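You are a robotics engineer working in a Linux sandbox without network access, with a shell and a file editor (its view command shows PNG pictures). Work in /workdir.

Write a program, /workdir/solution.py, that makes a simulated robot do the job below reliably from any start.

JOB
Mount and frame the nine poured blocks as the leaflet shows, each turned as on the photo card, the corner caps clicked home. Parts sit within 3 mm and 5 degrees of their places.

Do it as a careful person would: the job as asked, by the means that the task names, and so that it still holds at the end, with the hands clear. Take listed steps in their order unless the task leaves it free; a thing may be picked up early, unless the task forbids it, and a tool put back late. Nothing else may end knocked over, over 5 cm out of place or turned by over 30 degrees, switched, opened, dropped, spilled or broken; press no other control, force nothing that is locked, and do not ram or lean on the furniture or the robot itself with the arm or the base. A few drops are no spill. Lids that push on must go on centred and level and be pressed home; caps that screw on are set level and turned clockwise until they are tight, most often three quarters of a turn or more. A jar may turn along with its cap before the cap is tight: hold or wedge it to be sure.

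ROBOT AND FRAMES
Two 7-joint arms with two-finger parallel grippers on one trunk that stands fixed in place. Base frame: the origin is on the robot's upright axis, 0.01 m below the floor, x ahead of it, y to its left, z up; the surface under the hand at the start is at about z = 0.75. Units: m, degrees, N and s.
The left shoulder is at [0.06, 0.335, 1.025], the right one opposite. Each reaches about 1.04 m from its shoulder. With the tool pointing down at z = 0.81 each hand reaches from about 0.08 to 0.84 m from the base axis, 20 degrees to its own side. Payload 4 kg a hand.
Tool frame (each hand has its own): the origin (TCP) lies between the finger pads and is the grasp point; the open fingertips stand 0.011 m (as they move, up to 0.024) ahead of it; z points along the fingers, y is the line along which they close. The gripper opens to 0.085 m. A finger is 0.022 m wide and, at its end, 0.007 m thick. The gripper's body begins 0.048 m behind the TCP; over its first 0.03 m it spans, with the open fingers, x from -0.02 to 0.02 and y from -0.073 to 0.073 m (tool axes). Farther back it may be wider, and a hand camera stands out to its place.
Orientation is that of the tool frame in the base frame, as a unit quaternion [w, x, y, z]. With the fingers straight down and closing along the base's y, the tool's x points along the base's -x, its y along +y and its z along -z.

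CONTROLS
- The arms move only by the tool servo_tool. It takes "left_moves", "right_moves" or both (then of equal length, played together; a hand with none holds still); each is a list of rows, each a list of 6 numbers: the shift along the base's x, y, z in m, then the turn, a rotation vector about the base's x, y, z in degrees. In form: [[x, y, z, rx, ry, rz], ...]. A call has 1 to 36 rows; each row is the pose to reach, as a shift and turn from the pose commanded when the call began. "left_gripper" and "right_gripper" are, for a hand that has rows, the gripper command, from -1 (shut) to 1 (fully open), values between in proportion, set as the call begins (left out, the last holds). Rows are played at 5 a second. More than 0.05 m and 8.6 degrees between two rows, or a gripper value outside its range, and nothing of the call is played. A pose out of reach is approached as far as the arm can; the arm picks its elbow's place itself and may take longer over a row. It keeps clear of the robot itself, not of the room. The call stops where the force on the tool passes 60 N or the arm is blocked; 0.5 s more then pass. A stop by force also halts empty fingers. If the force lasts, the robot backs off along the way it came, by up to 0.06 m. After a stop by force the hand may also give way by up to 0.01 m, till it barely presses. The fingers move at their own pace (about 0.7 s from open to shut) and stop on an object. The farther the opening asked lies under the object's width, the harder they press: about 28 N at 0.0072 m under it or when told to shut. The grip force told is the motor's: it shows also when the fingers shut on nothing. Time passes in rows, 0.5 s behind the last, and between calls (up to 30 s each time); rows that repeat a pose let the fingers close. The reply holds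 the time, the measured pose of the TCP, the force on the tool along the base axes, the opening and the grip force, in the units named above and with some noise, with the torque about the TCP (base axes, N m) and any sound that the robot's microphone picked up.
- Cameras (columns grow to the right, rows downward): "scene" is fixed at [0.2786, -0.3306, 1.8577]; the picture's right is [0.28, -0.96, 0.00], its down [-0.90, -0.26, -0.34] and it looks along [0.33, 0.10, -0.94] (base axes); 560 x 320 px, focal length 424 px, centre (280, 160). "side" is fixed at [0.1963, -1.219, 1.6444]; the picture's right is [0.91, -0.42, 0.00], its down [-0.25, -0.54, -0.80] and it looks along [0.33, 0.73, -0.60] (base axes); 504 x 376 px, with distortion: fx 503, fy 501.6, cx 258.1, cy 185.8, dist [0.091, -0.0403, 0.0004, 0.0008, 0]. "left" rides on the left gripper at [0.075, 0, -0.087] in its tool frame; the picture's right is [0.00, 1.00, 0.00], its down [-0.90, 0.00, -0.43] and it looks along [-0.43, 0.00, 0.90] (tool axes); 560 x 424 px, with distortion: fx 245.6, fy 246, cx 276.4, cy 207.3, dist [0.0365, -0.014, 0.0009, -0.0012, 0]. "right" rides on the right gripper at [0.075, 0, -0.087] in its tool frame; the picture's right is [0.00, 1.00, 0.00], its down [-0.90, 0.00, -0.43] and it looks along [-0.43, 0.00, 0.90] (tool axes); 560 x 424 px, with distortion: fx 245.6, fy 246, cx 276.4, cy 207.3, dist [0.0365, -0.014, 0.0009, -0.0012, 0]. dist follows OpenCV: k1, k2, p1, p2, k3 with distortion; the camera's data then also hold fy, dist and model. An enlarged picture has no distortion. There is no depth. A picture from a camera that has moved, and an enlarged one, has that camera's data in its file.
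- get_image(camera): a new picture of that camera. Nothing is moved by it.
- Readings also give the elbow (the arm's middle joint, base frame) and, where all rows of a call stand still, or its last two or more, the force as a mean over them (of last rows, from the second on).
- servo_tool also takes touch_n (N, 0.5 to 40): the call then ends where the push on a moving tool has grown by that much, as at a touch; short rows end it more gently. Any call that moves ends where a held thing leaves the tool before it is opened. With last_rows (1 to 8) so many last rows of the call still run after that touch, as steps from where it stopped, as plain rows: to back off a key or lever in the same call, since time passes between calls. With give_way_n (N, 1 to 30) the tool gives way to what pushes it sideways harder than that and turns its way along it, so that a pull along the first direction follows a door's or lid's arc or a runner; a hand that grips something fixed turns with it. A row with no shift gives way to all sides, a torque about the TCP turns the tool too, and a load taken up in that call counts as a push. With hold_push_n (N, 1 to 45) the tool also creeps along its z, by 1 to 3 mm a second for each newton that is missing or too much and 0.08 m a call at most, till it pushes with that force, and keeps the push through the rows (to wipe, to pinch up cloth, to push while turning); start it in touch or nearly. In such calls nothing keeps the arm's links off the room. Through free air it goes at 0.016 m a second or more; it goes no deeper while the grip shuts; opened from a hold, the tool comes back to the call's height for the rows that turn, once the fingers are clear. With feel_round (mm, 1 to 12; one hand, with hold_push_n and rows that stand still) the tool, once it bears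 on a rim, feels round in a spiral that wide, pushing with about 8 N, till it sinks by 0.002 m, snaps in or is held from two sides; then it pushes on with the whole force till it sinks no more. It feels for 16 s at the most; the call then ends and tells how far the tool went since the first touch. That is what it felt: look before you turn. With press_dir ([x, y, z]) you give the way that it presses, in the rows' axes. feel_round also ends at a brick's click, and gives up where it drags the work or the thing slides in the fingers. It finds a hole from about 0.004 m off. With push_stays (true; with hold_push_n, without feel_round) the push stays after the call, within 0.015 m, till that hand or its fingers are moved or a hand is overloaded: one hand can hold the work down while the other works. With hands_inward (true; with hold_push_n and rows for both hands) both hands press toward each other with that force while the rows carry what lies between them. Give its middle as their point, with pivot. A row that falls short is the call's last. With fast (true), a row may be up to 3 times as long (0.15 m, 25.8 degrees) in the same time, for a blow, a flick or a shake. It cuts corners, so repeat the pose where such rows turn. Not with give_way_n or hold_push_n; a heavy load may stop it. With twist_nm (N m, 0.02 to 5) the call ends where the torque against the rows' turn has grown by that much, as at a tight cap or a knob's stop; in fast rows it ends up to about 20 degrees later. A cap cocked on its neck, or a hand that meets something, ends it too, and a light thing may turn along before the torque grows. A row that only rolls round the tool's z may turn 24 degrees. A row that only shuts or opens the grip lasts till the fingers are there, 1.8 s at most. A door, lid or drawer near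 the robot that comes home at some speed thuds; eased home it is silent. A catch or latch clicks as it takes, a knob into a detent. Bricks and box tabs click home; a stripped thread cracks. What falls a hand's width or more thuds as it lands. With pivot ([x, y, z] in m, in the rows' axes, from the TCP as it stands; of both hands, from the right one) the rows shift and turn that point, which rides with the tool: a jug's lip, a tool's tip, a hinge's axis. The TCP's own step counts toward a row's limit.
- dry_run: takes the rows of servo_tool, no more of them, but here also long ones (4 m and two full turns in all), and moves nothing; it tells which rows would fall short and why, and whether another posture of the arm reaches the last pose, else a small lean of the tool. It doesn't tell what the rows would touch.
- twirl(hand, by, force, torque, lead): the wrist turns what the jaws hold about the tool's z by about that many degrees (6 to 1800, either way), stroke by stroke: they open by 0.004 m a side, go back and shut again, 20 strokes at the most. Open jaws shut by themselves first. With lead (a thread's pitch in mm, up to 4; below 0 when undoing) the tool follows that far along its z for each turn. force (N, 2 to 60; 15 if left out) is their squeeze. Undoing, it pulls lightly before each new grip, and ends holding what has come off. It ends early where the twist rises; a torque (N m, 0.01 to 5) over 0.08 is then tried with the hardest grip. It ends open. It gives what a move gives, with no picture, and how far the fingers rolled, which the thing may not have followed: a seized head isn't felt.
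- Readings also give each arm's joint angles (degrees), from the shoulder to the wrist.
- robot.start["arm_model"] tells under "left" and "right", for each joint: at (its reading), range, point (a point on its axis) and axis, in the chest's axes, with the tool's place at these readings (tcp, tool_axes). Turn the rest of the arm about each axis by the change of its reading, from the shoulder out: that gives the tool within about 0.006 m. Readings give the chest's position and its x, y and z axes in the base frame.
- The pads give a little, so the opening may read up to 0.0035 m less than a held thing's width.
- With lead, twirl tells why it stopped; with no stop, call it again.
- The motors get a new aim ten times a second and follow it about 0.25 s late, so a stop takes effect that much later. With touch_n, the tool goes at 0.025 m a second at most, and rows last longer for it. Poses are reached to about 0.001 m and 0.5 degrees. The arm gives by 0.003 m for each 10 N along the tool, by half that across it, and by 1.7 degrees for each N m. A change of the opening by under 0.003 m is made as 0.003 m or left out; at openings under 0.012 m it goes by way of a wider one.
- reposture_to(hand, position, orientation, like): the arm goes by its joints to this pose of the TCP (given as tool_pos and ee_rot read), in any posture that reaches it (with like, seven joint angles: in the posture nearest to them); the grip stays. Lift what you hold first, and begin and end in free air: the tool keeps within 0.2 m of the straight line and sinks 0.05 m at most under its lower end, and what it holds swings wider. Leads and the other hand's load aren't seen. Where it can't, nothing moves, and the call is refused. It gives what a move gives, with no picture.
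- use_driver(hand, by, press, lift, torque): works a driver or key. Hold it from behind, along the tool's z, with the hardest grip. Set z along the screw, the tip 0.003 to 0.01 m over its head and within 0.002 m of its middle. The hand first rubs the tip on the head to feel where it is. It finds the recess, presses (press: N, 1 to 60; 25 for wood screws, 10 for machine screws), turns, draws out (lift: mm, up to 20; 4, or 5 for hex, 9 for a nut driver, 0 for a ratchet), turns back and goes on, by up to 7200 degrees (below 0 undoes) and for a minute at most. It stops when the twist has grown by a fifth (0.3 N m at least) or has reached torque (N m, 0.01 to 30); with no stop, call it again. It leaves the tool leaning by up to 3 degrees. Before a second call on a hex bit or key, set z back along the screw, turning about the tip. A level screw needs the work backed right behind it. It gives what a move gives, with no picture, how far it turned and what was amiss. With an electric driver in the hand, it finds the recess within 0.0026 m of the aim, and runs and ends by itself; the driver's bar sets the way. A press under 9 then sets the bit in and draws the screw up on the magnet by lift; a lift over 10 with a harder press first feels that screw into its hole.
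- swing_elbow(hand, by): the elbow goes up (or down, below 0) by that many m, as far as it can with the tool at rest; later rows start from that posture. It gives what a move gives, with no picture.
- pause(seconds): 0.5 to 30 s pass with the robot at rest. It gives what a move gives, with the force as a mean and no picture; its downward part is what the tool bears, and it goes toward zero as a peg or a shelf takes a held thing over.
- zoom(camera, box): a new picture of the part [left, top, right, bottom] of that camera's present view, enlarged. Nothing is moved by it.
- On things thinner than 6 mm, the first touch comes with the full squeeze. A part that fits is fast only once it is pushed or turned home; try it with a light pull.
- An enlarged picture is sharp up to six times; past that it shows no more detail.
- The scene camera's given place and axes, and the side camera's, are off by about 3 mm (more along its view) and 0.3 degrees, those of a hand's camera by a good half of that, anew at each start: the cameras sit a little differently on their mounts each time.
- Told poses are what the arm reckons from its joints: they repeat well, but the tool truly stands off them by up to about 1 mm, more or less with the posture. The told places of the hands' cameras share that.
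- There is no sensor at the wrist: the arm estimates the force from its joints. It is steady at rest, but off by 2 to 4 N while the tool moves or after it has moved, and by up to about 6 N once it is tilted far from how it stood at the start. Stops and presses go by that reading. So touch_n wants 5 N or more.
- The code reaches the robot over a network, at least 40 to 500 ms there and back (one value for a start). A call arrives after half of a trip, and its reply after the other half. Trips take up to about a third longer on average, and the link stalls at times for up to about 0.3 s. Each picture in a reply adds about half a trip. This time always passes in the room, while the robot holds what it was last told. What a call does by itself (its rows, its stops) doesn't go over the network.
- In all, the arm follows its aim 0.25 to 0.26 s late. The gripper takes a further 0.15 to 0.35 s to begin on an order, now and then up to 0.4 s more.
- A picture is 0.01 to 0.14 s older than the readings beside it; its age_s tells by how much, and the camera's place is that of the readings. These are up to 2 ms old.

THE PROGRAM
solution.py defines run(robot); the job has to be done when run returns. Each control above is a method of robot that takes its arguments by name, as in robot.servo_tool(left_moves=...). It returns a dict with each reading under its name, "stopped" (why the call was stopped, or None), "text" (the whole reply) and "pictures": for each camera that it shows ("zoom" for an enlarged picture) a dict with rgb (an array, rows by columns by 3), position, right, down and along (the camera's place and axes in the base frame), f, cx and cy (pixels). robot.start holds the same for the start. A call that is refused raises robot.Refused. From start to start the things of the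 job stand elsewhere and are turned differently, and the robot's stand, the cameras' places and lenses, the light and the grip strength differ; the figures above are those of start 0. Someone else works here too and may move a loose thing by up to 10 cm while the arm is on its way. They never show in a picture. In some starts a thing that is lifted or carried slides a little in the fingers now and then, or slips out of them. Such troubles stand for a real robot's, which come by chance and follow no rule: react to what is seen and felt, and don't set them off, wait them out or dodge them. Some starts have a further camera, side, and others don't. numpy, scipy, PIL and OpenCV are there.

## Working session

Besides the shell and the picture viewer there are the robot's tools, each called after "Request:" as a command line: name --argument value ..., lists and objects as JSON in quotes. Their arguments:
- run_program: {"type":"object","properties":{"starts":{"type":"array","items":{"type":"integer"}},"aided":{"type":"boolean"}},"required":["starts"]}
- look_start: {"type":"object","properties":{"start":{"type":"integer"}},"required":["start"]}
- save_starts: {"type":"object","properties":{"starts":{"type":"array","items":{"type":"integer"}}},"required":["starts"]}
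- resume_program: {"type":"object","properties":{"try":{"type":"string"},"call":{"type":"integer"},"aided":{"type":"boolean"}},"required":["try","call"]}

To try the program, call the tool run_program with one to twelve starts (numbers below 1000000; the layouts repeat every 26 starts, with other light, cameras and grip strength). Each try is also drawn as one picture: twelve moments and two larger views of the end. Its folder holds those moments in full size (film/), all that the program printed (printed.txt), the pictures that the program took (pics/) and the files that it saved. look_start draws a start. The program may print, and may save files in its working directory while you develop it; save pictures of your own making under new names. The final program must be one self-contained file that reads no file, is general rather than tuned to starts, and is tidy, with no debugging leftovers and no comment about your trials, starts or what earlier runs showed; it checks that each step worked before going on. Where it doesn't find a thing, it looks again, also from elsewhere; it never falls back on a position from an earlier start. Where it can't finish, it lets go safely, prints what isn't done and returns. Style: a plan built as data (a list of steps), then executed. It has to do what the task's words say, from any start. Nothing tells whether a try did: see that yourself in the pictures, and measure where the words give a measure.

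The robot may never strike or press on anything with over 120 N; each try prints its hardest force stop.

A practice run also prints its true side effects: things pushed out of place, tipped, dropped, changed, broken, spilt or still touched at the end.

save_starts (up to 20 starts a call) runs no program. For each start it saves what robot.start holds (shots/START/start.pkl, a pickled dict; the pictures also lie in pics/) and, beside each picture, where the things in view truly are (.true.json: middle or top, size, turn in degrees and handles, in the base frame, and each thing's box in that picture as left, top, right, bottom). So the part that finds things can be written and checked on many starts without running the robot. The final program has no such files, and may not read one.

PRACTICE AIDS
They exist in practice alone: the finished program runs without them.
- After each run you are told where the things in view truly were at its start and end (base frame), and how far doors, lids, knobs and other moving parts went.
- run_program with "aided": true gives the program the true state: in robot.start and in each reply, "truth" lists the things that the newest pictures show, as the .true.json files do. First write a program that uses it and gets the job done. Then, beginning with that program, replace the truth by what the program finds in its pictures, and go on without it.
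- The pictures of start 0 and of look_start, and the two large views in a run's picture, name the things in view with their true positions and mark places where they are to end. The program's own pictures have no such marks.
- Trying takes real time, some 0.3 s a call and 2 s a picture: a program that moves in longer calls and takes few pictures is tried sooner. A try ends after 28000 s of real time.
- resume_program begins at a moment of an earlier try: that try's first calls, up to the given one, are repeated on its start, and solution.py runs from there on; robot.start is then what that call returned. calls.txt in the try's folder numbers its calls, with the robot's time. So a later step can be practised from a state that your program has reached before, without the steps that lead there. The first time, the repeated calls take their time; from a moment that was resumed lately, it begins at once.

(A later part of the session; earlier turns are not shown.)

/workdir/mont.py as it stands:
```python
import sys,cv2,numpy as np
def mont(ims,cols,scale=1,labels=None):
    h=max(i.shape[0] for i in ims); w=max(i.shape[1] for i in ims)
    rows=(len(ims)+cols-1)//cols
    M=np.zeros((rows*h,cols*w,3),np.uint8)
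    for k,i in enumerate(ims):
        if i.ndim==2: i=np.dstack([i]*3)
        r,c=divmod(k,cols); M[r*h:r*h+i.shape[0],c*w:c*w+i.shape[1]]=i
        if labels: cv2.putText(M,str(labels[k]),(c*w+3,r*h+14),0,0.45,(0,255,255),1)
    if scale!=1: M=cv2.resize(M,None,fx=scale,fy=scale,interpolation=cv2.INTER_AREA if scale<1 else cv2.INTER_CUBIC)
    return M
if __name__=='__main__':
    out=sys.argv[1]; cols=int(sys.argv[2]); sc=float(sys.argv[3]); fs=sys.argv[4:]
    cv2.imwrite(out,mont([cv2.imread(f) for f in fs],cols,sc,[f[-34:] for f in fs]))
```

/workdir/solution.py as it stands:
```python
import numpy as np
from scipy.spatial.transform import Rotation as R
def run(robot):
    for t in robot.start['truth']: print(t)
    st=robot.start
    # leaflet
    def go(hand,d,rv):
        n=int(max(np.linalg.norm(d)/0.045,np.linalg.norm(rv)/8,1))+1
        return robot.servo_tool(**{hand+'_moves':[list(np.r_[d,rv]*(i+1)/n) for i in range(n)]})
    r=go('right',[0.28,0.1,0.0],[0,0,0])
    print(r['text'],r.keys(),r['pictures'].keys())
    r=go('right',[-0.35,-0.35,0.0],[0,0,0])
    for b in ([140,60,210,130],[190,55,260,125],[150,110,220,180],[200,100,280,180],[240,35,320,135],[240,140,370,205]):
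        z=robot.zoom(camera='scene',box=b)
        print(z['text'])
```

View /tmp/m.png

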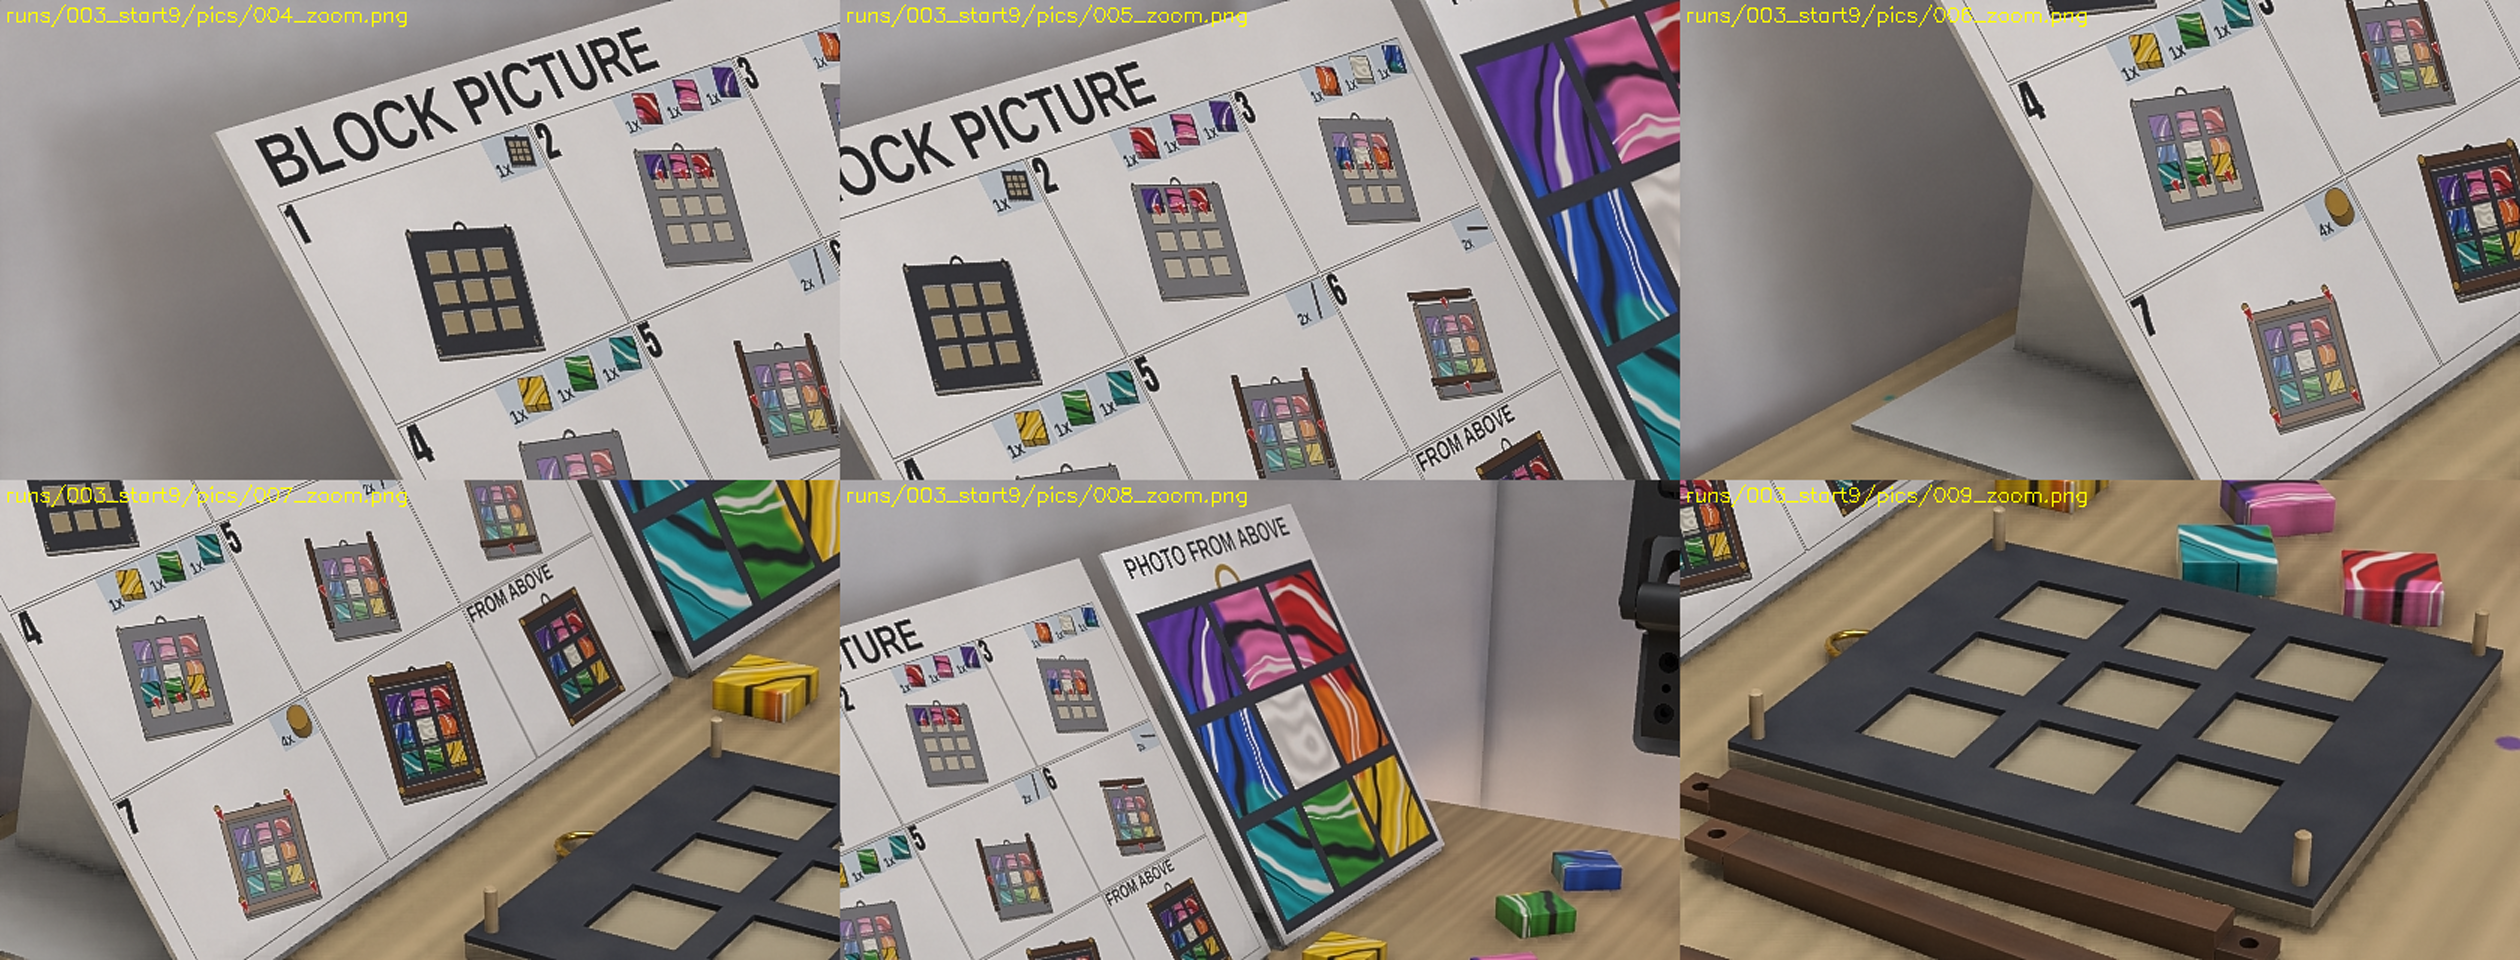

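```bash
cd /workdir; python3 mont.py /tmp/m.png 4 0.9 shots/{12..25}/pics/000_scene.png; cat runs/003_start9/pics/004_zoom.json; python3 -c "
import pickle
for s in range(26):
    st=pickle.load(open(f'shots/{s}/start.pkl','rb'))
    print(s,st['left_tool_pos'],st['right_tool_pos'],st['left_joint angles'][::2],st['right_joint angles'][::2],st['pictures']['right']['f'],st['pictures']['scene']['position'].round(1))
"
```

```text
{"position": [0.3154, 0.7207, 1.2312], "right": [-0.8974, -0.4411, 0.0], "down": [-0.1945, 0.3957, -0.8975], "along": [0.3959, -0.8055, -0.441], "f": 1736.7, "cx": 760.0, "cy": 457.1, "age_s": 0.133}0 [0.5195, 0.1591, 1.0373] [0.4572, -0.2941, 1.0279] [-3.1, -41.0, 20.0, 143.6] [-44.3, -87.4, 39.5, 134.7] 245.6 [ 0.3 -0.3  1.9]
1 [0.5277, 0.1294, 0.9957] [0.4727, -0.2682, 1.0724] [2.1, -37.2, 20.5, 140.9] [-35.8, -73.9, 29.4, 143.2] 245.6 [ 0.2 -0.9  1.4]
2 [0.4972, 0.2187, 1.059] [0.518, -0.1635, 0.9876] [-12.6, -41.7, 16.3, 151.4] [-6.0, -44.0, 23.5, 140.6] 245.6 [ 0.3 -0.8  1.6]
3 [0.4367, 0.1438, 1.0682] [0.4804, -0.2553, 1.0191] [-0.3, -37.3, 11.5, 142.7] [-34.4, -77.3, 36.7, 135.3] 245.6 [ 0.2 -1.   1.4]
4 [0.5215, 0.1542, 1.0097] [0.4895, -0.2368, 1.0442] [1.8, -31.8, 15.9, 146.2] [-19.7, -48.9, 19.2, 150.2] 245.6 [ 0.8 -0.6  1.7]
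5 [0.4994, 0.2144, 1.0599] [0.5242, -0.1415, 0.977] [-12.5, -43.1, 17.3, 150.1] [0.1, -37.6, 20.9, 141.2] 245.6 [1.  0.7 1.6]
6 [0.5202, 0.1575, 1.0143] [0.5108, -0.1836, 1.0244] [-0.3, -35.1, 17.4, 145.3] [-8.0, -42.8, 20.0, 145.1] 245.6 [0.4 0.9 1.4]
7 [0.5184, 0.1637, 1.0321] [0.5617, -0.3859, 0.9812] [-3.7, -40.3, 19.4, 144.4] [28.1, 64.4, -36.2, -143.9] 245.6 [ 1.  -0.7  1.6]
8 [0.5118, 0.1824, 1.0252] [0.4561, -0.2957, 1.0597] [-8.6, -44.6, 21.2, 144.2] [-44.5, -83.0, 33.3, 141.2] 245.6 [ 0.9 -0.7  1.7]
9 [0.4476, 0.1063, 1.0781] [0.4955, -0.3844, 1.0519] [11.7, -27.2, 9.5, 141.6] [36.4, 69.9, -26.7, -146.4] 245.6 [0.3 0.7 1.2]
10 [0.4378, 0.1408, 1.0841] [0.467, -0.2777, 1.0255] [-0.4, -38.5, 11.9, 142.3] [-40.2, -84.2, 39.1, 134.0] 245.6 [0.7 0.9 1.8]
11 [0.4543, 0.2983, 1.0631] [0.4528, -0.0801, 1.0397] [131.0, 79.2, 43.3, 130.2] [18.5, -21.3, 8.6, 140.1] 245.6 [0.  0.9 1.2]
12 [0.5391, 0.3202, 1.0037] [0.442, -0.1266, 1.0693] [-26.3, -46.2, 23.4, 159.2] [1.0, -39.6, 13.5, 139.5] 245.6 [0.2 1.  1.2]
13 [0.4856, 0.243, 1.0035] [0.4714, -0.2711, 1.0191] [-31.7, -77.2, 39.2, 132.1] [-38.2, -80.7, 37.8, 135.0] 245.6 [0.4 0.1 1.8]
14 [0.4326, 0.1558, 1.0942] [0.508, -0.1929, 1.0279] [-1.0, -35.8, 9.8, 145.5] [-12.9, -50.2, 23.6, 142.8] 245.6 [0.1 1.  1.7]
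15 [0.5163, 0.1701, 0.985] [0.4989, -0.2144, 0.9728] [-7.7, -45.5, 24.2, 140.5] [-16.5, -49.5, 25.1, 142.7] 245.6 [1.  0.9 1.8]
16 [0.4634, 0.285, 1.0746] [0.4502, -0.0936, 1.0304] [134.9, 78.9, 44.5, 128.6] [13.0, -27.1, 10.8, 139.3] 245.6 [0.7 0.9 1.5]
17 [0.5307, 0.1159, 0.9818] [0.4286, -0.335, 1.0636] [7.9, -29.1, 16.5, 142.9] [-55.9, -91.6, 34.2, 143.0] 245.6 [ 0.1 -0.9  1.4]
18 [0.5199, 0.1588, 0.99] [0.4721, -0.2687, 1.0585] [-3.9, -41.1, 21.8, 141.7] [-37.0, -77.2, 32.3, 140.4] 245.6 [ 0.1 -0.8  1.4]
19 [0.4419, 0.1289, 1.0807] [0.4656, -0.2808, 1.0531] [4.6, -33.7, 10.9, 142.3] [-40.5, -80.9, 34.0, 139.5] 245.6 [1.1 0.3 1.7]
20 [0.4915, 0.2304, 1.0702] [0.5054, -0.1997, 1.0231] [-26.3, -68.8, 30.0, 140.2] [-16.0, -54.3, 25.8, 141.4] 245.6 [0.2 0.8 1.4]
21 [0.5168, 0.1685, 1.0131] [0.4182, -0.1913, 1.082] [-4.2, -39.5, 19.4, 144.5] [-21.3, -57.1, 14.7, 143.7] 245.6 [0.1 0.8 1.1]
22 [0.45, 0.0921, 1.0381] [0.5158, -0.3567, 1.0297] [10.6, -31.5, 12.7, 137.7] [36.7, 66.5, -28.5, -149.7] 245.6 [ 0.8 -0.3  1.9]
23 [0.5399, 0.3197, 0.9892] [0.5197, -0.1602, 0.9976] [-21.7, -37.0, 18.7, 163.0] [-3.0, -39.2, 20.3, 143.0] 245.6 [ 0.9 -0.6  1.6]
24 [0.5298, 0.1189, 1.0022] [0.4687, -0.2755, 1.0284] [2.7, -39.1, 21.8, 139.2] [-39.5, -83.3, 38.4, 134.6] 245.6 [ 0.1 -0.9  1.4]
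25 [0.4361, 0.1456, 1.0945] [0.4841, -0.2467, 1.0732] [1.6, -34.4, 9.9, 144.5] [-29.2, -67.3, 27.4, 143.7] 245.6 [0.5 0.7 1.4]
```

View /tmp/m.png

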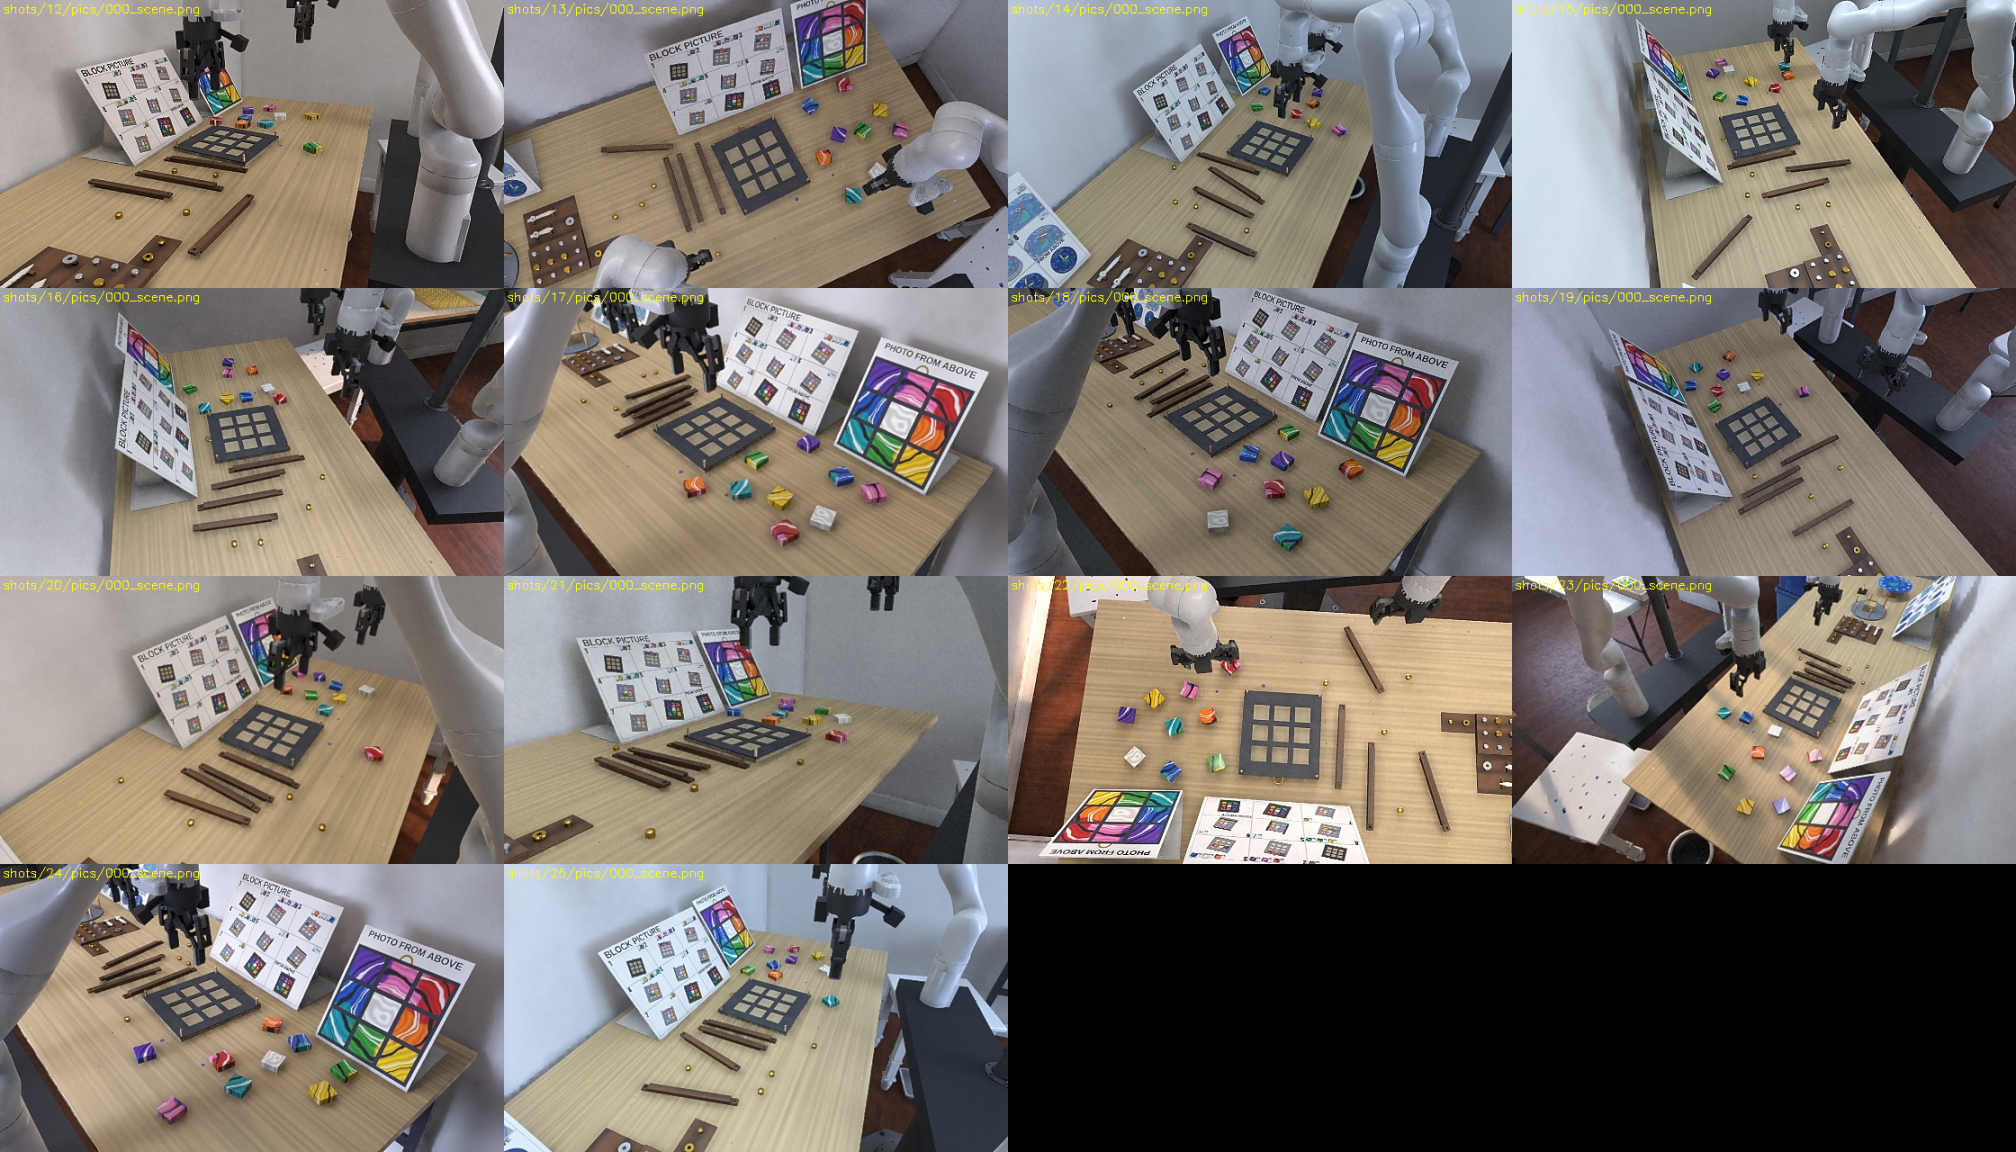

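```bash
cd /workdir; cat > ex_base.py <<'E'
import numpy as np, pickle
from scipy.spatial.transform import Rotation as R
def ori(yaw,lean=0):
    return R.from_euler('z',yaw,degrees=True)*R.from_euler('y',-lean,degrees=True)*R.from_euler('x',180,degrees=True)
class Rig:
    def __init__(s,robot): s.r=robot; s.last=robot.start; s.log=[]
    def pose(s,h):
        q=s.last[h+'_ee_rot']; return np.array(s.last[h+'_tool_pos']),R.from_quat([*q[1:],q[0]])
    def go(s,h,p,rot,grip=None,step=0.04,hold=1,**k):
        p0,r0=s.pose(h); d=np.array(p)-p0; rv=(rot*r0.inv()).as_rotvec(degrees=True)
        n=int(max(np.linalg.norm(d)/step,np.linalg.norm(rv)/8))+1
        rows=[list(np.r_[d,rv]*min(1,(i+1)/n)) for i in range(n+hold)]
        k[h+'_moves']=rows
        if grip is not None:k[h+'_gripper']=grip
        s.last=s.r.servo_tool(**k); p1,r1=s.pose(h)
        print(h,'t',s.last['time_s'],'err',((p1-p)*1000).round(1),(r1*rot.inv()).as_rotvec(degrees=True).round(2),s.last[h+'_joint angles'],'F',s.last[h+'_wrist_force'],'w',s.last[h+'_width'],s.last[h+'_grip_force'],s.last['stopped'],{a:b for a,b in s.last.items() if not a.startswith(('left_','right_','chest','text','time','truth','pictures','stopped'))})
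    def rep(s,h,p,rot,like):
        q=rot.as_quat()
        try:
            s.last=s.r.reposture_to(hand=h,position=list(p),orientation=[q[3],*q[:3]],like=like); print('rep',s.last['time_s'],s.last[h+'_joint angles'],s.last[h+'_elbow'])
        except s.r.Refused as e: print('refused',e)
    def pic(s,h,tag,box=None):
        r=s.r.get_image(camera=h) if box is None else s.r.zoom(camera=h,box=[int(b) for b in box])
        p=list(r['pictures'].values())[0]
        s.log.append((tag,h,p,{k:v for k,v in r.items() if k!='pictures'},s.last)); pickle.dump(s.log,open('log.pkl','wb'))
        return p
    def zoomat(s,h,tag,P,k):
        p,r=s.pose(h); v=r.inv().apply(np.array(P)-p)-[0.075,0,-0.087]
        z=v@[-0.43,0,0.903]; u=276.4+245.6*v[1]/z; w=207.3+246*(v@[-0.903,0,-0.43])/z
        u=np.clip(u,280/k,560-280/k); w=np.clip(w,212/k,424-212/k)
        return s.pic(h,tag,[u-280/k,w-212/k,u+280/k,w+212/k])
E
cat ex_base.py > solution.py; cat >> solution.py <<'E'
def run(robot):
    g=Rig(robot); T=robot.start['truth']
    get=lambda n:[t for t in T if n in t['name']]
    B=np.array(get('board')[0]['centre']); z0=get('board')[0]['foot_top_z'][0]
    g.rep('right',[0.5,-0.35,1.0],ori(0),[0,25,0,90,0,70,0])
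    g.rep('left',[0.5,0.35,1.0],ori(0),[0,25,0,90,0,70,0])
    g.pic('right','a'); g.pic('right','a2'); 
    print(g.log[-1][3])
    g.go('right',[0.6,-0.42,1.0],ori(0,75)); g.pic('right','card')
    g.go('right',[0.6,-0.42,1.05],ori(0,25)); g.pic('right','blocks')
    g.go('right',[B[0]-0.03,B[1],z0+0.12],ori(0,25)); g.pic('right','board'); g.zoomat('right','board',[B[0],B[1],z0+.01],1.5)
    g.zoomat('right','board',[B[0],B[1],z0+.01],5)
    g.go('right',[B[0],B[1]-0.06,z0+0.12],ori(90,25)); g.pic('right','board'); g.zoomat('right','board',[B[0],B[1],z0+.01],2)
    g.go('right',[B[0]-0.1,B[1]-0.1,z0+0.06],ori(0,0)); g.pic('right','pin'); g.zoomat('right','pin',[B[0]-.12,B[1]-.105,z0+.02],4)
    g.go('right',[0.5,-0.4,0.95],ori(0,0),grip=-1); g.pic('right','shut')
    c=np.array(get('orange')[0]['centre'])
    g.go('right',c+[0,0,0.06],ori(33,0),grip=0.6); g.pic('right','orange'); g.zoomat('right','orange',c,3)
    g.go('right',[0.5,-0.4,0.95],ori(0,0))
    g.go('left',[0.6,0.25,1.05],ori(0,25)); g.pic('left','rails')
    c=np.array(get('long')[1]['centre'])
    g.go('left',c+[0,0,0.06],ori(-90,0)); g.pic('left','rail')
    g.go('left',c+[0,0,0.06],ori(0,20)); g.pic('left','rail'); g.zoomat('left','rail',c+[0.118,0,0],4)
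    c=np.array(get('cap')[1]['centre'])
    g.go('left',c+[0,0,0.04],ori(0,0)); g.pic('left','cap');g.zoomat('left','cap',c,5)
E
```

```text
(no output)
```

Request:
run_program --starts '[9]' --aided true

```text
start 9: the program ran to its end; ended at 55 s after 34 calls; force stops 0; side effects: none; picture: runs/004_start9/film.png
truly, at the start (base frame, m): backing board middle [0.659, -0.142, 0.755], turned -92.0 degrees; purple poured block middle [0.425, -0.317, 0.746], turned 170.0 degrees; pink poured block middle [0.665, -0.38, 0.746], turned -140.0 degrees; red poured block middle [0.584, -0.307, 0.746], turned -70.0 degrees; blue poured block middle [0.685, -0.615, 0.746], turned 122.0 degrees; white poured block middle [0.57, -0.583, 0.746], turned 39.0 degrees; orange poured block middle [0.506, -0.404, 0.746], turned 123.0 degrees; teal poured block middle [0.664, -0.303, 0.746], turned -155.0 degrees; green poured block middle [0.69, -0.506, 0.746], turned -46.0 degrees; yellow poured block middle [0.781, -0.363, 0.746], turned -2.0 degrees; long frame rail middle [0.659, 0.0, 0.744], turned -3.0 degrees; short frame rail middle [0.638, 0.047, 0.744], turned -7.0 degrees; long frame rail middle [0.66, 0.116, 0.744], turned -1.0 degrees; short frame rail middle [0.613, 0.202, 0.744], turned -176.0 degrees; corner cap middle [0.908, 0.243, 0.743], turned -85.0 degrees; corner cap middle [0.68, 0.339, 0.743], turned -32.0 degrees
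truly, at the end (base frame, m): backing board middle [0.659, -0.142, 0.755], turned -92.0 degrees; purple poured block middle [0.425, -0.317, 0.746], turned 170.0 degrees; pink poured block middle [0.665, -0.38, 0.746], turned -140.0 degrees; red poured block middle [0.584, -0.307, 0.746], turned -70.0 degrees; blue poured block middle [0.685, -0.615, 0.746], turned 122.0 degrees; white poured block middle [0.57, -0.583, 0.746], turned 39.0 degrees; orange poured block middle [0.506, -0.404, 0.746], turned 123.0 degrees; teal poured block middle [0.664, -0.303, 0.746], turned -155.0 degrees; green poured block middle [0.69, -0.506, 0.746], turned -46.0 degrees; yellow poured block middle [0.781, -0.363, 0.746], turned -2.0 degrees; long frame rail middle [0.659, 0.0, 0.744], turned -3.0 degrees; short frame rail middle [0.638, 0.047, 0.744], turned -7.0 degrees; long frame rail middle [0.66, 0.116, 0.744], turned -1.0 degrees; short frame rail middle [0.613, 0.202, 0.744], turned -176.0 degrees; corner cap middle [0.908, 0.243, 0.743], turned -85.0 degrees; corner cap middle [0.68, 0.339, 0.743], turned -32.0 degrees
12], 'yaw': -32.0, 'tilt': 0, 'foot_top_z': [0.737, 0.749]}]}
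right t 20.4 err [-0.5  0.1  0.1] [ 0.05 -0.05 -0.25] [-61.0, 46.9, -58.9, 140.2, 0.0, -59.9, 40.3] F [-1.6, 1.5, 0.8] w 0.0851 0.0 None {"right joints allow a turn about the tool's z of": [340.0, -270.0]}
right t 23.7 err [ 0.5 -0.1  0.4] [ 0.17 -0.18  0.27] [-17.3, 16.8, -5.9, 91.4, -5.1, 47.3, 14.9] F [-2.4, 0.4, -0.8] w 0.0851 0.1 None {"right joints allow a turn about the tool's z of": [230.0, -210.0]}
right t 26.7 err [-0.5  0.  -0.6] [-0.31  0.04 -0.19] [29.4, 37.4, 9.4, 97.9, 11.2, 22.5, -32.9] F [-1.9, -0.2, -0.4] w 0.0851 0.1 None {"right joints allow a turn about the tool's z of": [210.0, -250.0]}
right t 30.8 err [-0.3 -0.2 -0.7] [-0.01  0.11  0.27] [-22.9, 62.1, -54.0, 67.4, 23.7, 62.5, 71.3] F [-2.6, 0.6, -0.9] w 0.0851 0.0 None {"right joints allow a turn about the tool's z of": [290.0, -120.0]}
right t 34.5 err [0.7 0.5 0.4] [ 0.11 -0.11 -0.23] [1.9, 44.1, -12.9, 92.3, 12.5, 44.9, -20.4] F [-1.0, -0.9, -0.7] w 0.0851 0.1 None {"right joints allow a turn about the tool's z of": [210.0, -230.0]}
right t 37.1 err [-0.2 -0.6  0.4] [-0.11 -0.11  0.11] [-21.2, 24.9, -17.3, 94.4, 8.3, 61.8, 1.6] F [-1.9, -0.4, -1.1] w 0.0 18.9 None {"right joints allow a turn about the tool's z of": [240.0, -230.0]}
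right t 39.2 err [ 0.2  0.9 -0.5] [-0.1   0.33 -0.37] [-23.9, 39.8, -21.9, 102.9, 21.1, 41.7, 23.2] F [-1.9, -0.7, 1.2] w 0.0678 0.1 None {"right joints allow a turn about the tool's z of": [270.0, -190.0]}
right t 41.6 err [ 0.  -0.5  1.1] [-0.23 -0.34  0.34] [-21.4, 24.7, -17.5, 94.6, 8.4, 61.6, 1.8] F [-2.9, 0.4, -1.3] w 0.0678 0.0 None {"right joints allow a turn about the tool's z of": [250.0, -230.0]}
left t 44.0 err [0.4 1.  0.2] [-0.07 -0.18  0.34] [10.7, 16.2, -0.1, 92.0, 6.3, 47.1, -14.3] F [0.9, -1.3, 1.4] w 0.0851 0.1 None {"left joints allow a turn about the tool's z of": [230.0, -220.0]}
left t 48.3 err [-0.2 -1.2  0.3] [ 0.24 -0.08 -0.16] [11.5, 59.2, -20.1, 58.0, 19.1, 65.6, 59.8] F [-0.8, -0.4, -1.0] w 0.0851 0.0 None {"left joints allow a turn about the tool's z of": [130.0, -270.0]}
left t 51.8 err [0.  0.3 0.1] [-0.23 -0.28 -0.04] [29.2, 47.3, 10.3, 86.6, 0.4, 27.8, -23.8] F [-1.0, 0.4, 0.0] w 0.0851 0.0 None {"left joints allow a turn about the tool's z of": [250.0, -200.0]}
left t 54.5 err [ 0.2  0.7 -0.8] [ 0.23 -0.23  0.23] [-0.3, 56.6, 1.3, 65.0, -1.1, 58.3, 1.4] F [-0.3, 0.2, 0.1] w 0.0851 0.0 None {"left joints allow a turn about the tool's z of": [200.0, -200.0]}
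```

```bash
cd /workdir; grep -v truth runs/004_start9/printed.txt | head -3 | cut -c1-300; ls runs/004_start9; cat > show.py <<'E'
import pickle,sys,cv2
from mont import mont
L=pickle.load(open(sys.argv[1],'rb'))
idx=[int(a) for a in sys.argv[4:]] or range(len(L))
cv2.imwrite('/tmp/m.png',mont([L[i][2]['rgb'][...,::-1] for i in idx],int(sys.argv[2]),float(sys.argv[3]),[f'{i} {L[i][0]}' for i in idx]))
E
python3 show.py runs/004_start9/log.pkl 4 0.9 {1..16}; python3 -c "
import pickle
L=pickle.load(open('runs/004_start9/log.pkl','rb'))
for i in (0,1,5):
    print({k:v for k,v in L[i][2].items() if k!='rgb'},L[i][2]['rgb'].shape); print({k:v for k,v in L[i][3].items() if k!='truth'})
print(L[0][4]['right_tool_pos'],L[0][4]['right_ee_rot'])
print([t['name'] for t in L[14][3]['truth']])
"
```

```text
rep 8.3 [-1.2, 20.3, 2.2, 90.0, -0.9, 69.8, 3.7] [0.206, -0.339, 1.4192]
rep 16.1 [-2.2, 20.4, 0.8, 90.0, -0.4, 69.8, 3.3] [0.206, 0.3408, 1.419]
right t 20.4 err [-0.5  0.1  0.1] [ 0.05 -0.05 -0.25] [-61.0, 46.9, -58.9, 140.2, 0.0, -59.9, 40.3] F [-1.6, 1.5, 0.8] w 0.0851 0.0 None {"right joints allow a turn about the tool's z of": [340.0, -270.0]}
calls.txt
film
film.png
log.pkl
pics
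printed.txt
solution.py
{'position': array([ 0.576 , -0.3497,  1.0863]), 'right': array([-3.0e-04, -1.0e+00, -1.3e-03]), 'down': array([-9.013e-01, -3.000e-04,  4.333e-01]), 'along': array([-0.4333,  0.0012, -0.9013]), 'f': 245.6, 'cx': 276.4, 'cy': 207.3, 'fy': 246.0, 'dist': array([ 0.0365, -0.014 ,  0.0009, -0.0012,  0.    ]), 'model': 'radial', 'age_s': 0.109} (424, 560, 3)
{'stopped': None, 'text': 'taken', 'taken': ''}
{'position': array([ 0.576 , -0.3497,  1.0863]), 'right': array([-3.0e-04, -1.0e+00, -1.3e-03]), 'down': array([-9.013e-01, -3.000e-04,  4.332e-01]), 'along': array([-0.4332,  0.0012, -0.9013]), 'f': 245.6, 'cx': 276.4, 'cy': 207.3, 'fy': 246.0, 'dist': array([ 0.0365, -0.014 ,  0.0009, -0.0012,  0.    ]), 'model': 'radial', 'age_s': 0.115} (424, 560, 3)
{'stopped': None, 'text': 'taken', 'taken': ''}
{'position': array([ 0.6608, -0.1412,  0.9665]), 'right': array([-0.0061, -1.    ,  0.0045]), 'down': array([-1.    ,  0.0061,  0.0089]), 'along': array([-0.0089, -0.0044, -1.    ]), 'f': 368.9, 'cx': 281.2, 'cy': 212.9, 'age_s': 0.097} (420, 560, 3)
{'stopped': None, 'text': '1.50 times; it has an f, cx and cy of its own', '1.50 times; it has an f, cx and cy of its own': ''}
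[0.5001, -0.3499, 1.0002] [-0.001, 1.0, 0.0, -0.002]
['backing board', 'purple poured block', 'pink poured block', 'red poured block', 'blue poured block', 'white poured block', 'orange poured block', 'teal poured block', 'green poured block', 'yellow poured block', 'long frame rail', 'short frame rail', 'long frame rail', 'short frame rail', 'corner cap', 'corner cap']
```

View /tmp/m.png

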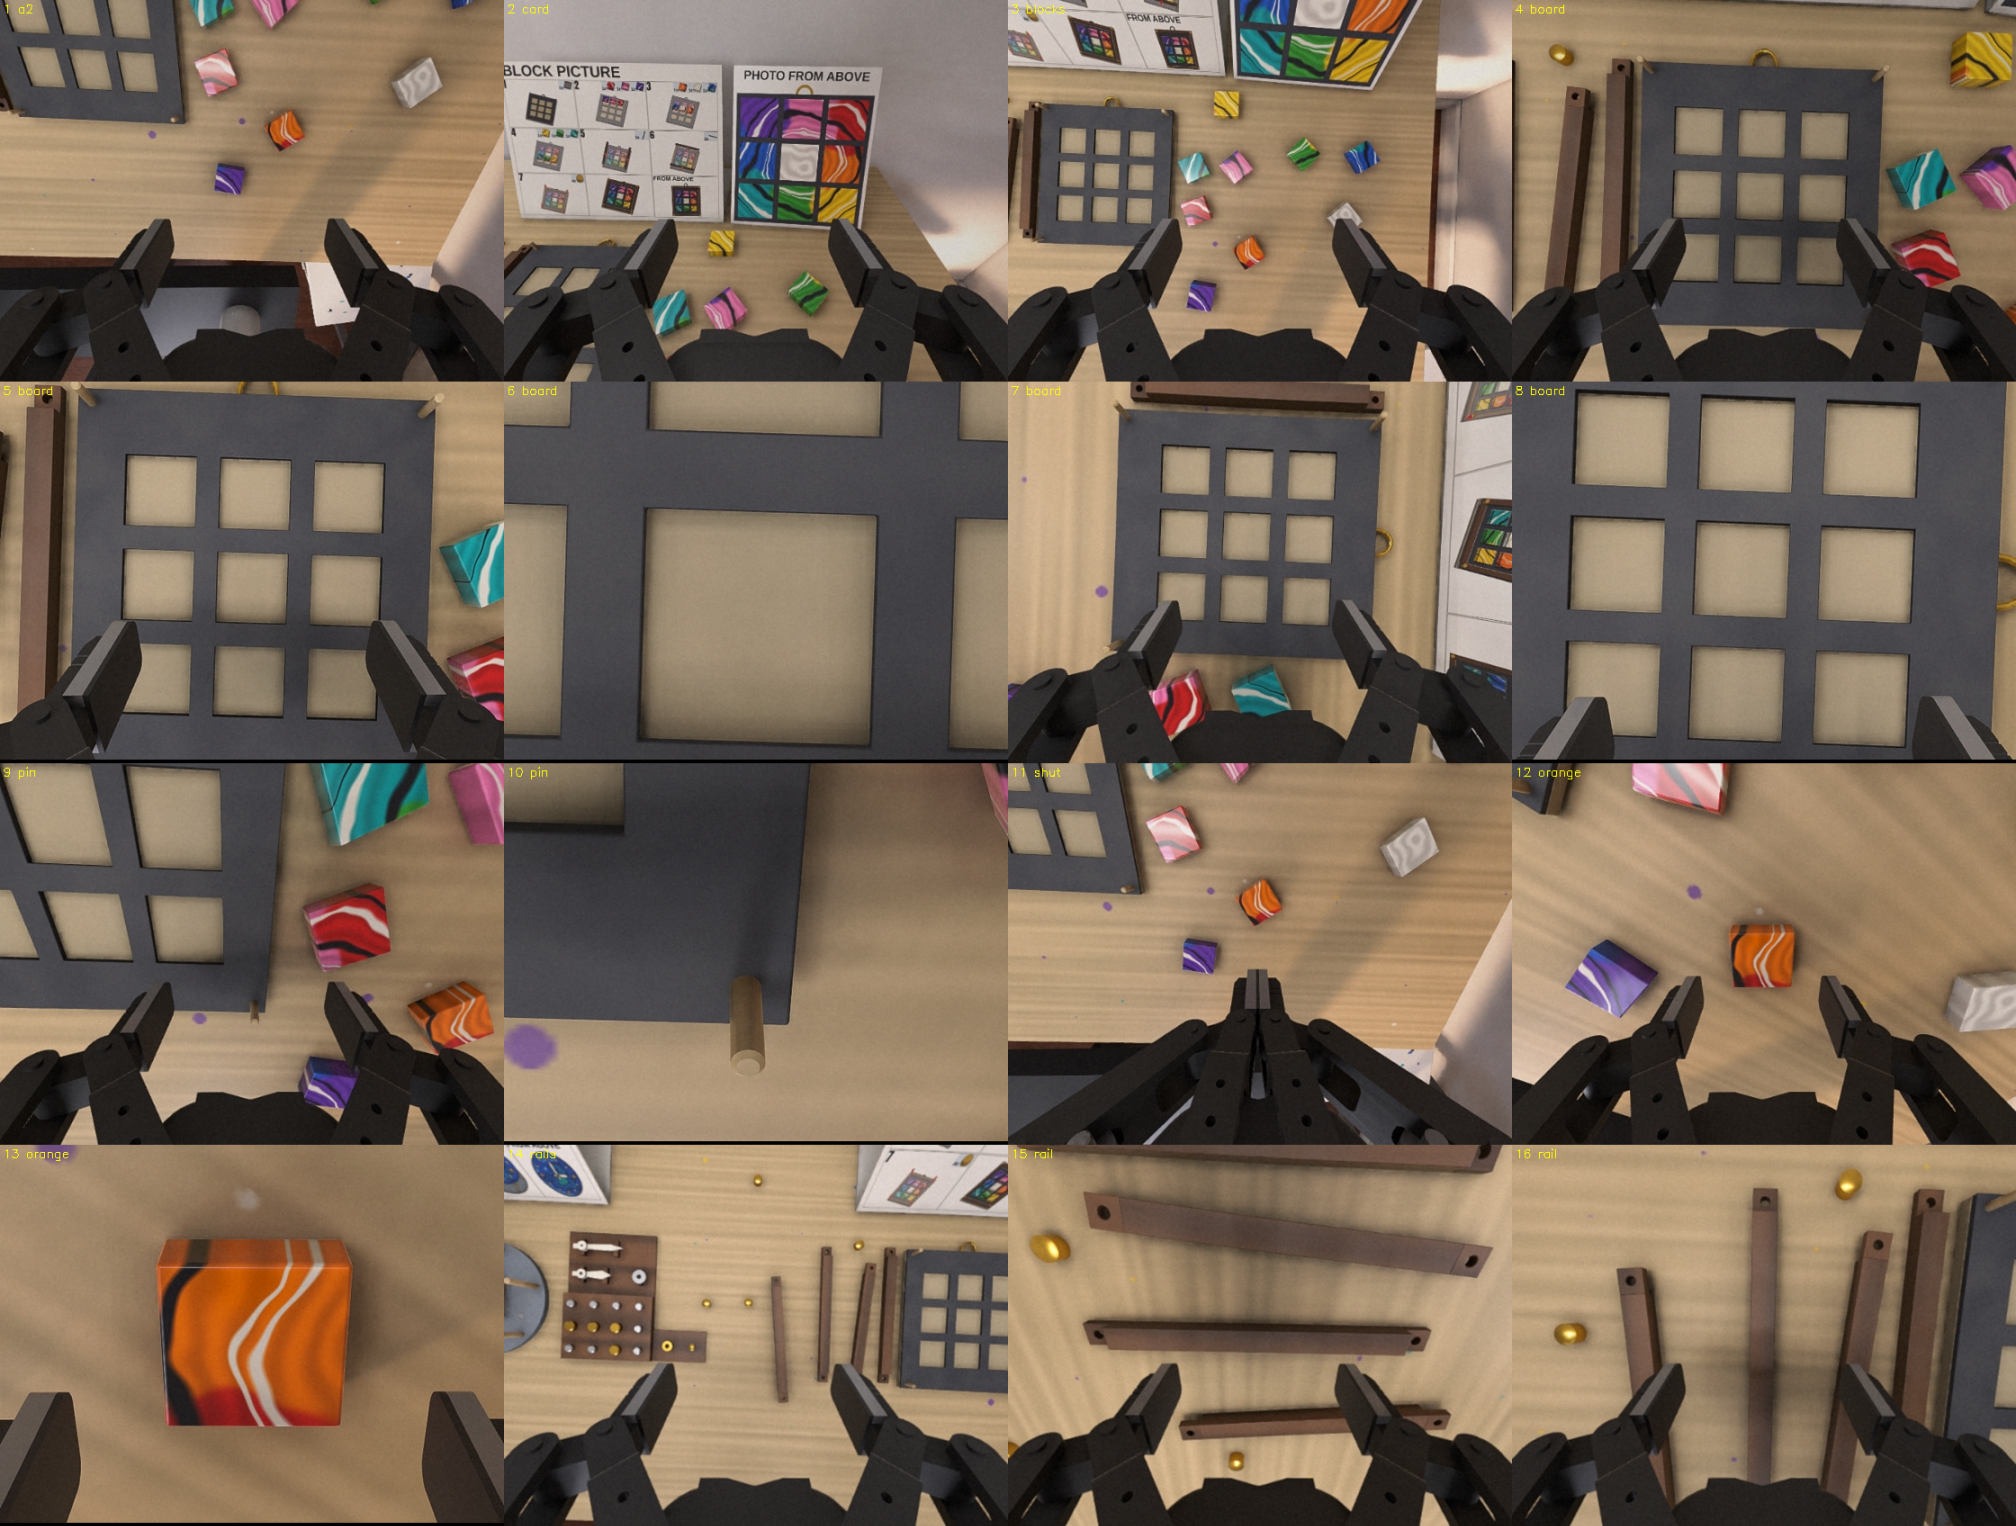

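```bash
mkdir -p /workdir/src; cd /workdir; cat > geo0.py <<'E'
import pickle,cv2,numpy as np
from scipy.optimize import least_squares
from scipy.ndimage import map_coordinates, gaussian_filter
from scipy.spatial.transform import Rotation as R
L=pickle.load(open('runs/004_start9/log.pkl','rb'))
def proj(p,P,dx=np.zeros(6)):
    M=np.array([p['right'],p['down'],p['along']]); v=(P-p['position']-dx[:3])@M.T@R.from_rotvec(dx[3:]).as_matrix()
    x=v[...,0]/v[...,2]; y=v[...,1]/v[...,2]
    if 'dist' in p:
        k1,k2,p1,p2,k3=p['dist']; r=x*x+y*y; a=1+k1*r+k2*r*r
        x,y=x*a+2*p1*x*y+p2*(r+2*x*x),y*a+p1*(r+2*y*y)+2*p2*x*y
    return np.stack([x*p['f']+p['cx'],y*p.get('fy',p['f'])+p['cy']],-1)
if __name__=='__main__':
    # pixel convention: compare zoom with full picture
    for a,b in ((4,5),(4,6),(7,8),(12,13),(5,6)):
        pa,pb=L[a][2],L[b][2]
        h,w=pb['rgb'].shape[:2]
        for off in (0,0.5):
            u,v=np.meshgrid(np.arange(w)+off,np.arange(h)+off)
            P=pb['position']+0.2*(((u-pb['cx'])/pb['f'])[...,None]*pb['right']+((v-pb['cy'])/pb['f'])[...,None]*pb['down']+pb['along'])
            q=(proj(pa,P)-off).astype(np.float32)
            A=cv2.remap(pa['rgb'],q[...,0],q[...,1],cv2.INTER_CUBIC).mean(2).astype(np.float32)
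            W=np.eye(2,3,dtype=np.float32)
            cc,W=cv2.findTransformECC(A,pb['rgb'].mean(2).astype(np.float32),W,cv2.MOTION_TRANSLATION)
            print(a,b,off,pb['f']/pa['f'],W[:,2].round(2))
    for i in range(len(L)):
        tag,h,p,_,last=L[i]; q=last[h+'_ee_rot']; r=R.from_quat([*q[1:],q[0]])
        print(h,(r.inv().apply(p['position']-last[h+'_tool_pos'])*1000).round(1),r.inv().apply(p['along']).round(4),r.inv().apply(p['right']).round(4))
E
python3 geo0.py; python3 show.py runs/004_start9/log.pkl 3 1 17 18 19
```

```text
4 5 0 1.5020358306188923 [0.07 0.28]
4 5 0.5 1.5020358306188923 [-0.16  0.05]
4 6 0 4.955211726384365 [1.11 1.6 ]
4 6 0.5 4.955211726384365 [-0.63 -0.17]
7 8 0 1.9987785016286646 [0.37 0.61]
7 8 0.5 1.9987785016286646 [-0.12  0.12]
12 13 0 2.994299674267101 [2.65 0.16]
12 13 0.5 2.994299674267101 [ 1.7  -0.81]
5 6 0 3.298997018162104 [0.86 0.9 ]
5 6 0.5 3.298997018162104 [-0.29 -0.22]
right [ 75.6  -0.4 -86.4] [-4.297e-01  6.000e-04  9.030e-01] [-3.e-04  1.e+00 -7.e-04]
right [ 75.6  -0.4 -86.4] [-4.296e-01  6.000e-04  9.030e-01] [-3.e-04  1.e+00 -7.e-04]
right [ 75.4  -0.4 -86.2] [-0.4302  0.      0.9028] [3.e-04 1.e+00 1.e-04]
right [ 75.7  -0.4 -86. ] [-4.299e-01 -8.000e-04  9.029e-01] [1.e-04 1.e+00 9.e-04]
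right [ 75.8  -0.2 -86.1] [-4.302e-01 -8.000e-04  9.028e-01] [-2.8e-03  1.0e+00 -6.0e-04]
right [ 75.7  -0.3 -86.2] [-0.43   -0.001   0.9029] [-3.e-03  1.e+00 -4.e-04]
right [ 75.7  -0.3 -86.2] [-0.43   -0.001   0.9029] [-2.8e-03  1.0e+00 -4.0e-04]
right [ 75.8  -0.5 -87. ] [-4.298e-01 -3.000e-04  9.030e-01] [-2.e-03  1.e+00 -6.e-04]
right [ 75.8  -0.4 -87. ] [-4.298e-01 -4.000e-04  9.029e-01] [-2.4e-03  1.0e+00 -7.0e-04]
right [ 75.9  -0.1 -86.3] [-4.312e-01 -9.000e-04  9.022e-01] [-8.e-04  1.e+00  6.e-04]
right [ 75.9  -0.1 -86.3] [-4.312e-01 -6.000e-04  9.022e-01] [-2.e-04  1.e+00  6.e-04]
right [ 76.   -0.5 -85.8] [-4.326e-01 -6.000e-04  9.016e-01] [-2.e-03  1.e+00 -3.e-04]
right [ 75.7  -0.1 -86.7] [-0.43   -0.0016  0.9029] [-0.0018  1.      0.001 ]
right [ 75.8  -0.8 -86.6] [-0.4296  0.0028  0.9031] [8.000e-03 9.999e-01 7.000e-04]
left [ 75.2   0.6 -88.3] [-4.309e-01  2.000e-04  9.024e-01] [-0.002   1.     -0.0011]
left [ 74.9   0.8 -88.4] [-0.4297 -0.      0.903 ] [-1.e-04  1.e+00  1.e-04]
left [ 75.1   0.7 -88.4] [-4.313e-01 -4.000e-04  9.022e-01] [-1.e-04  1.e+00  4.e-04]
left [ 75.    0.7 -88.3] [-4.315e-01 -7.000e-04  9.022e-01] [-8.e-04  1.e+00  4.e-04]
left [ 74.9   1.1 -88.3] [-4.319e-01  2.000e-04  9.019e-01] [-7.e-04  1.e+00 -6.e-04]
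left [ 74.9   1.2 -88.3] [-0.4318 -0.      0.902 ] [-8.e-04  1.e+00 -4.e-04]
```

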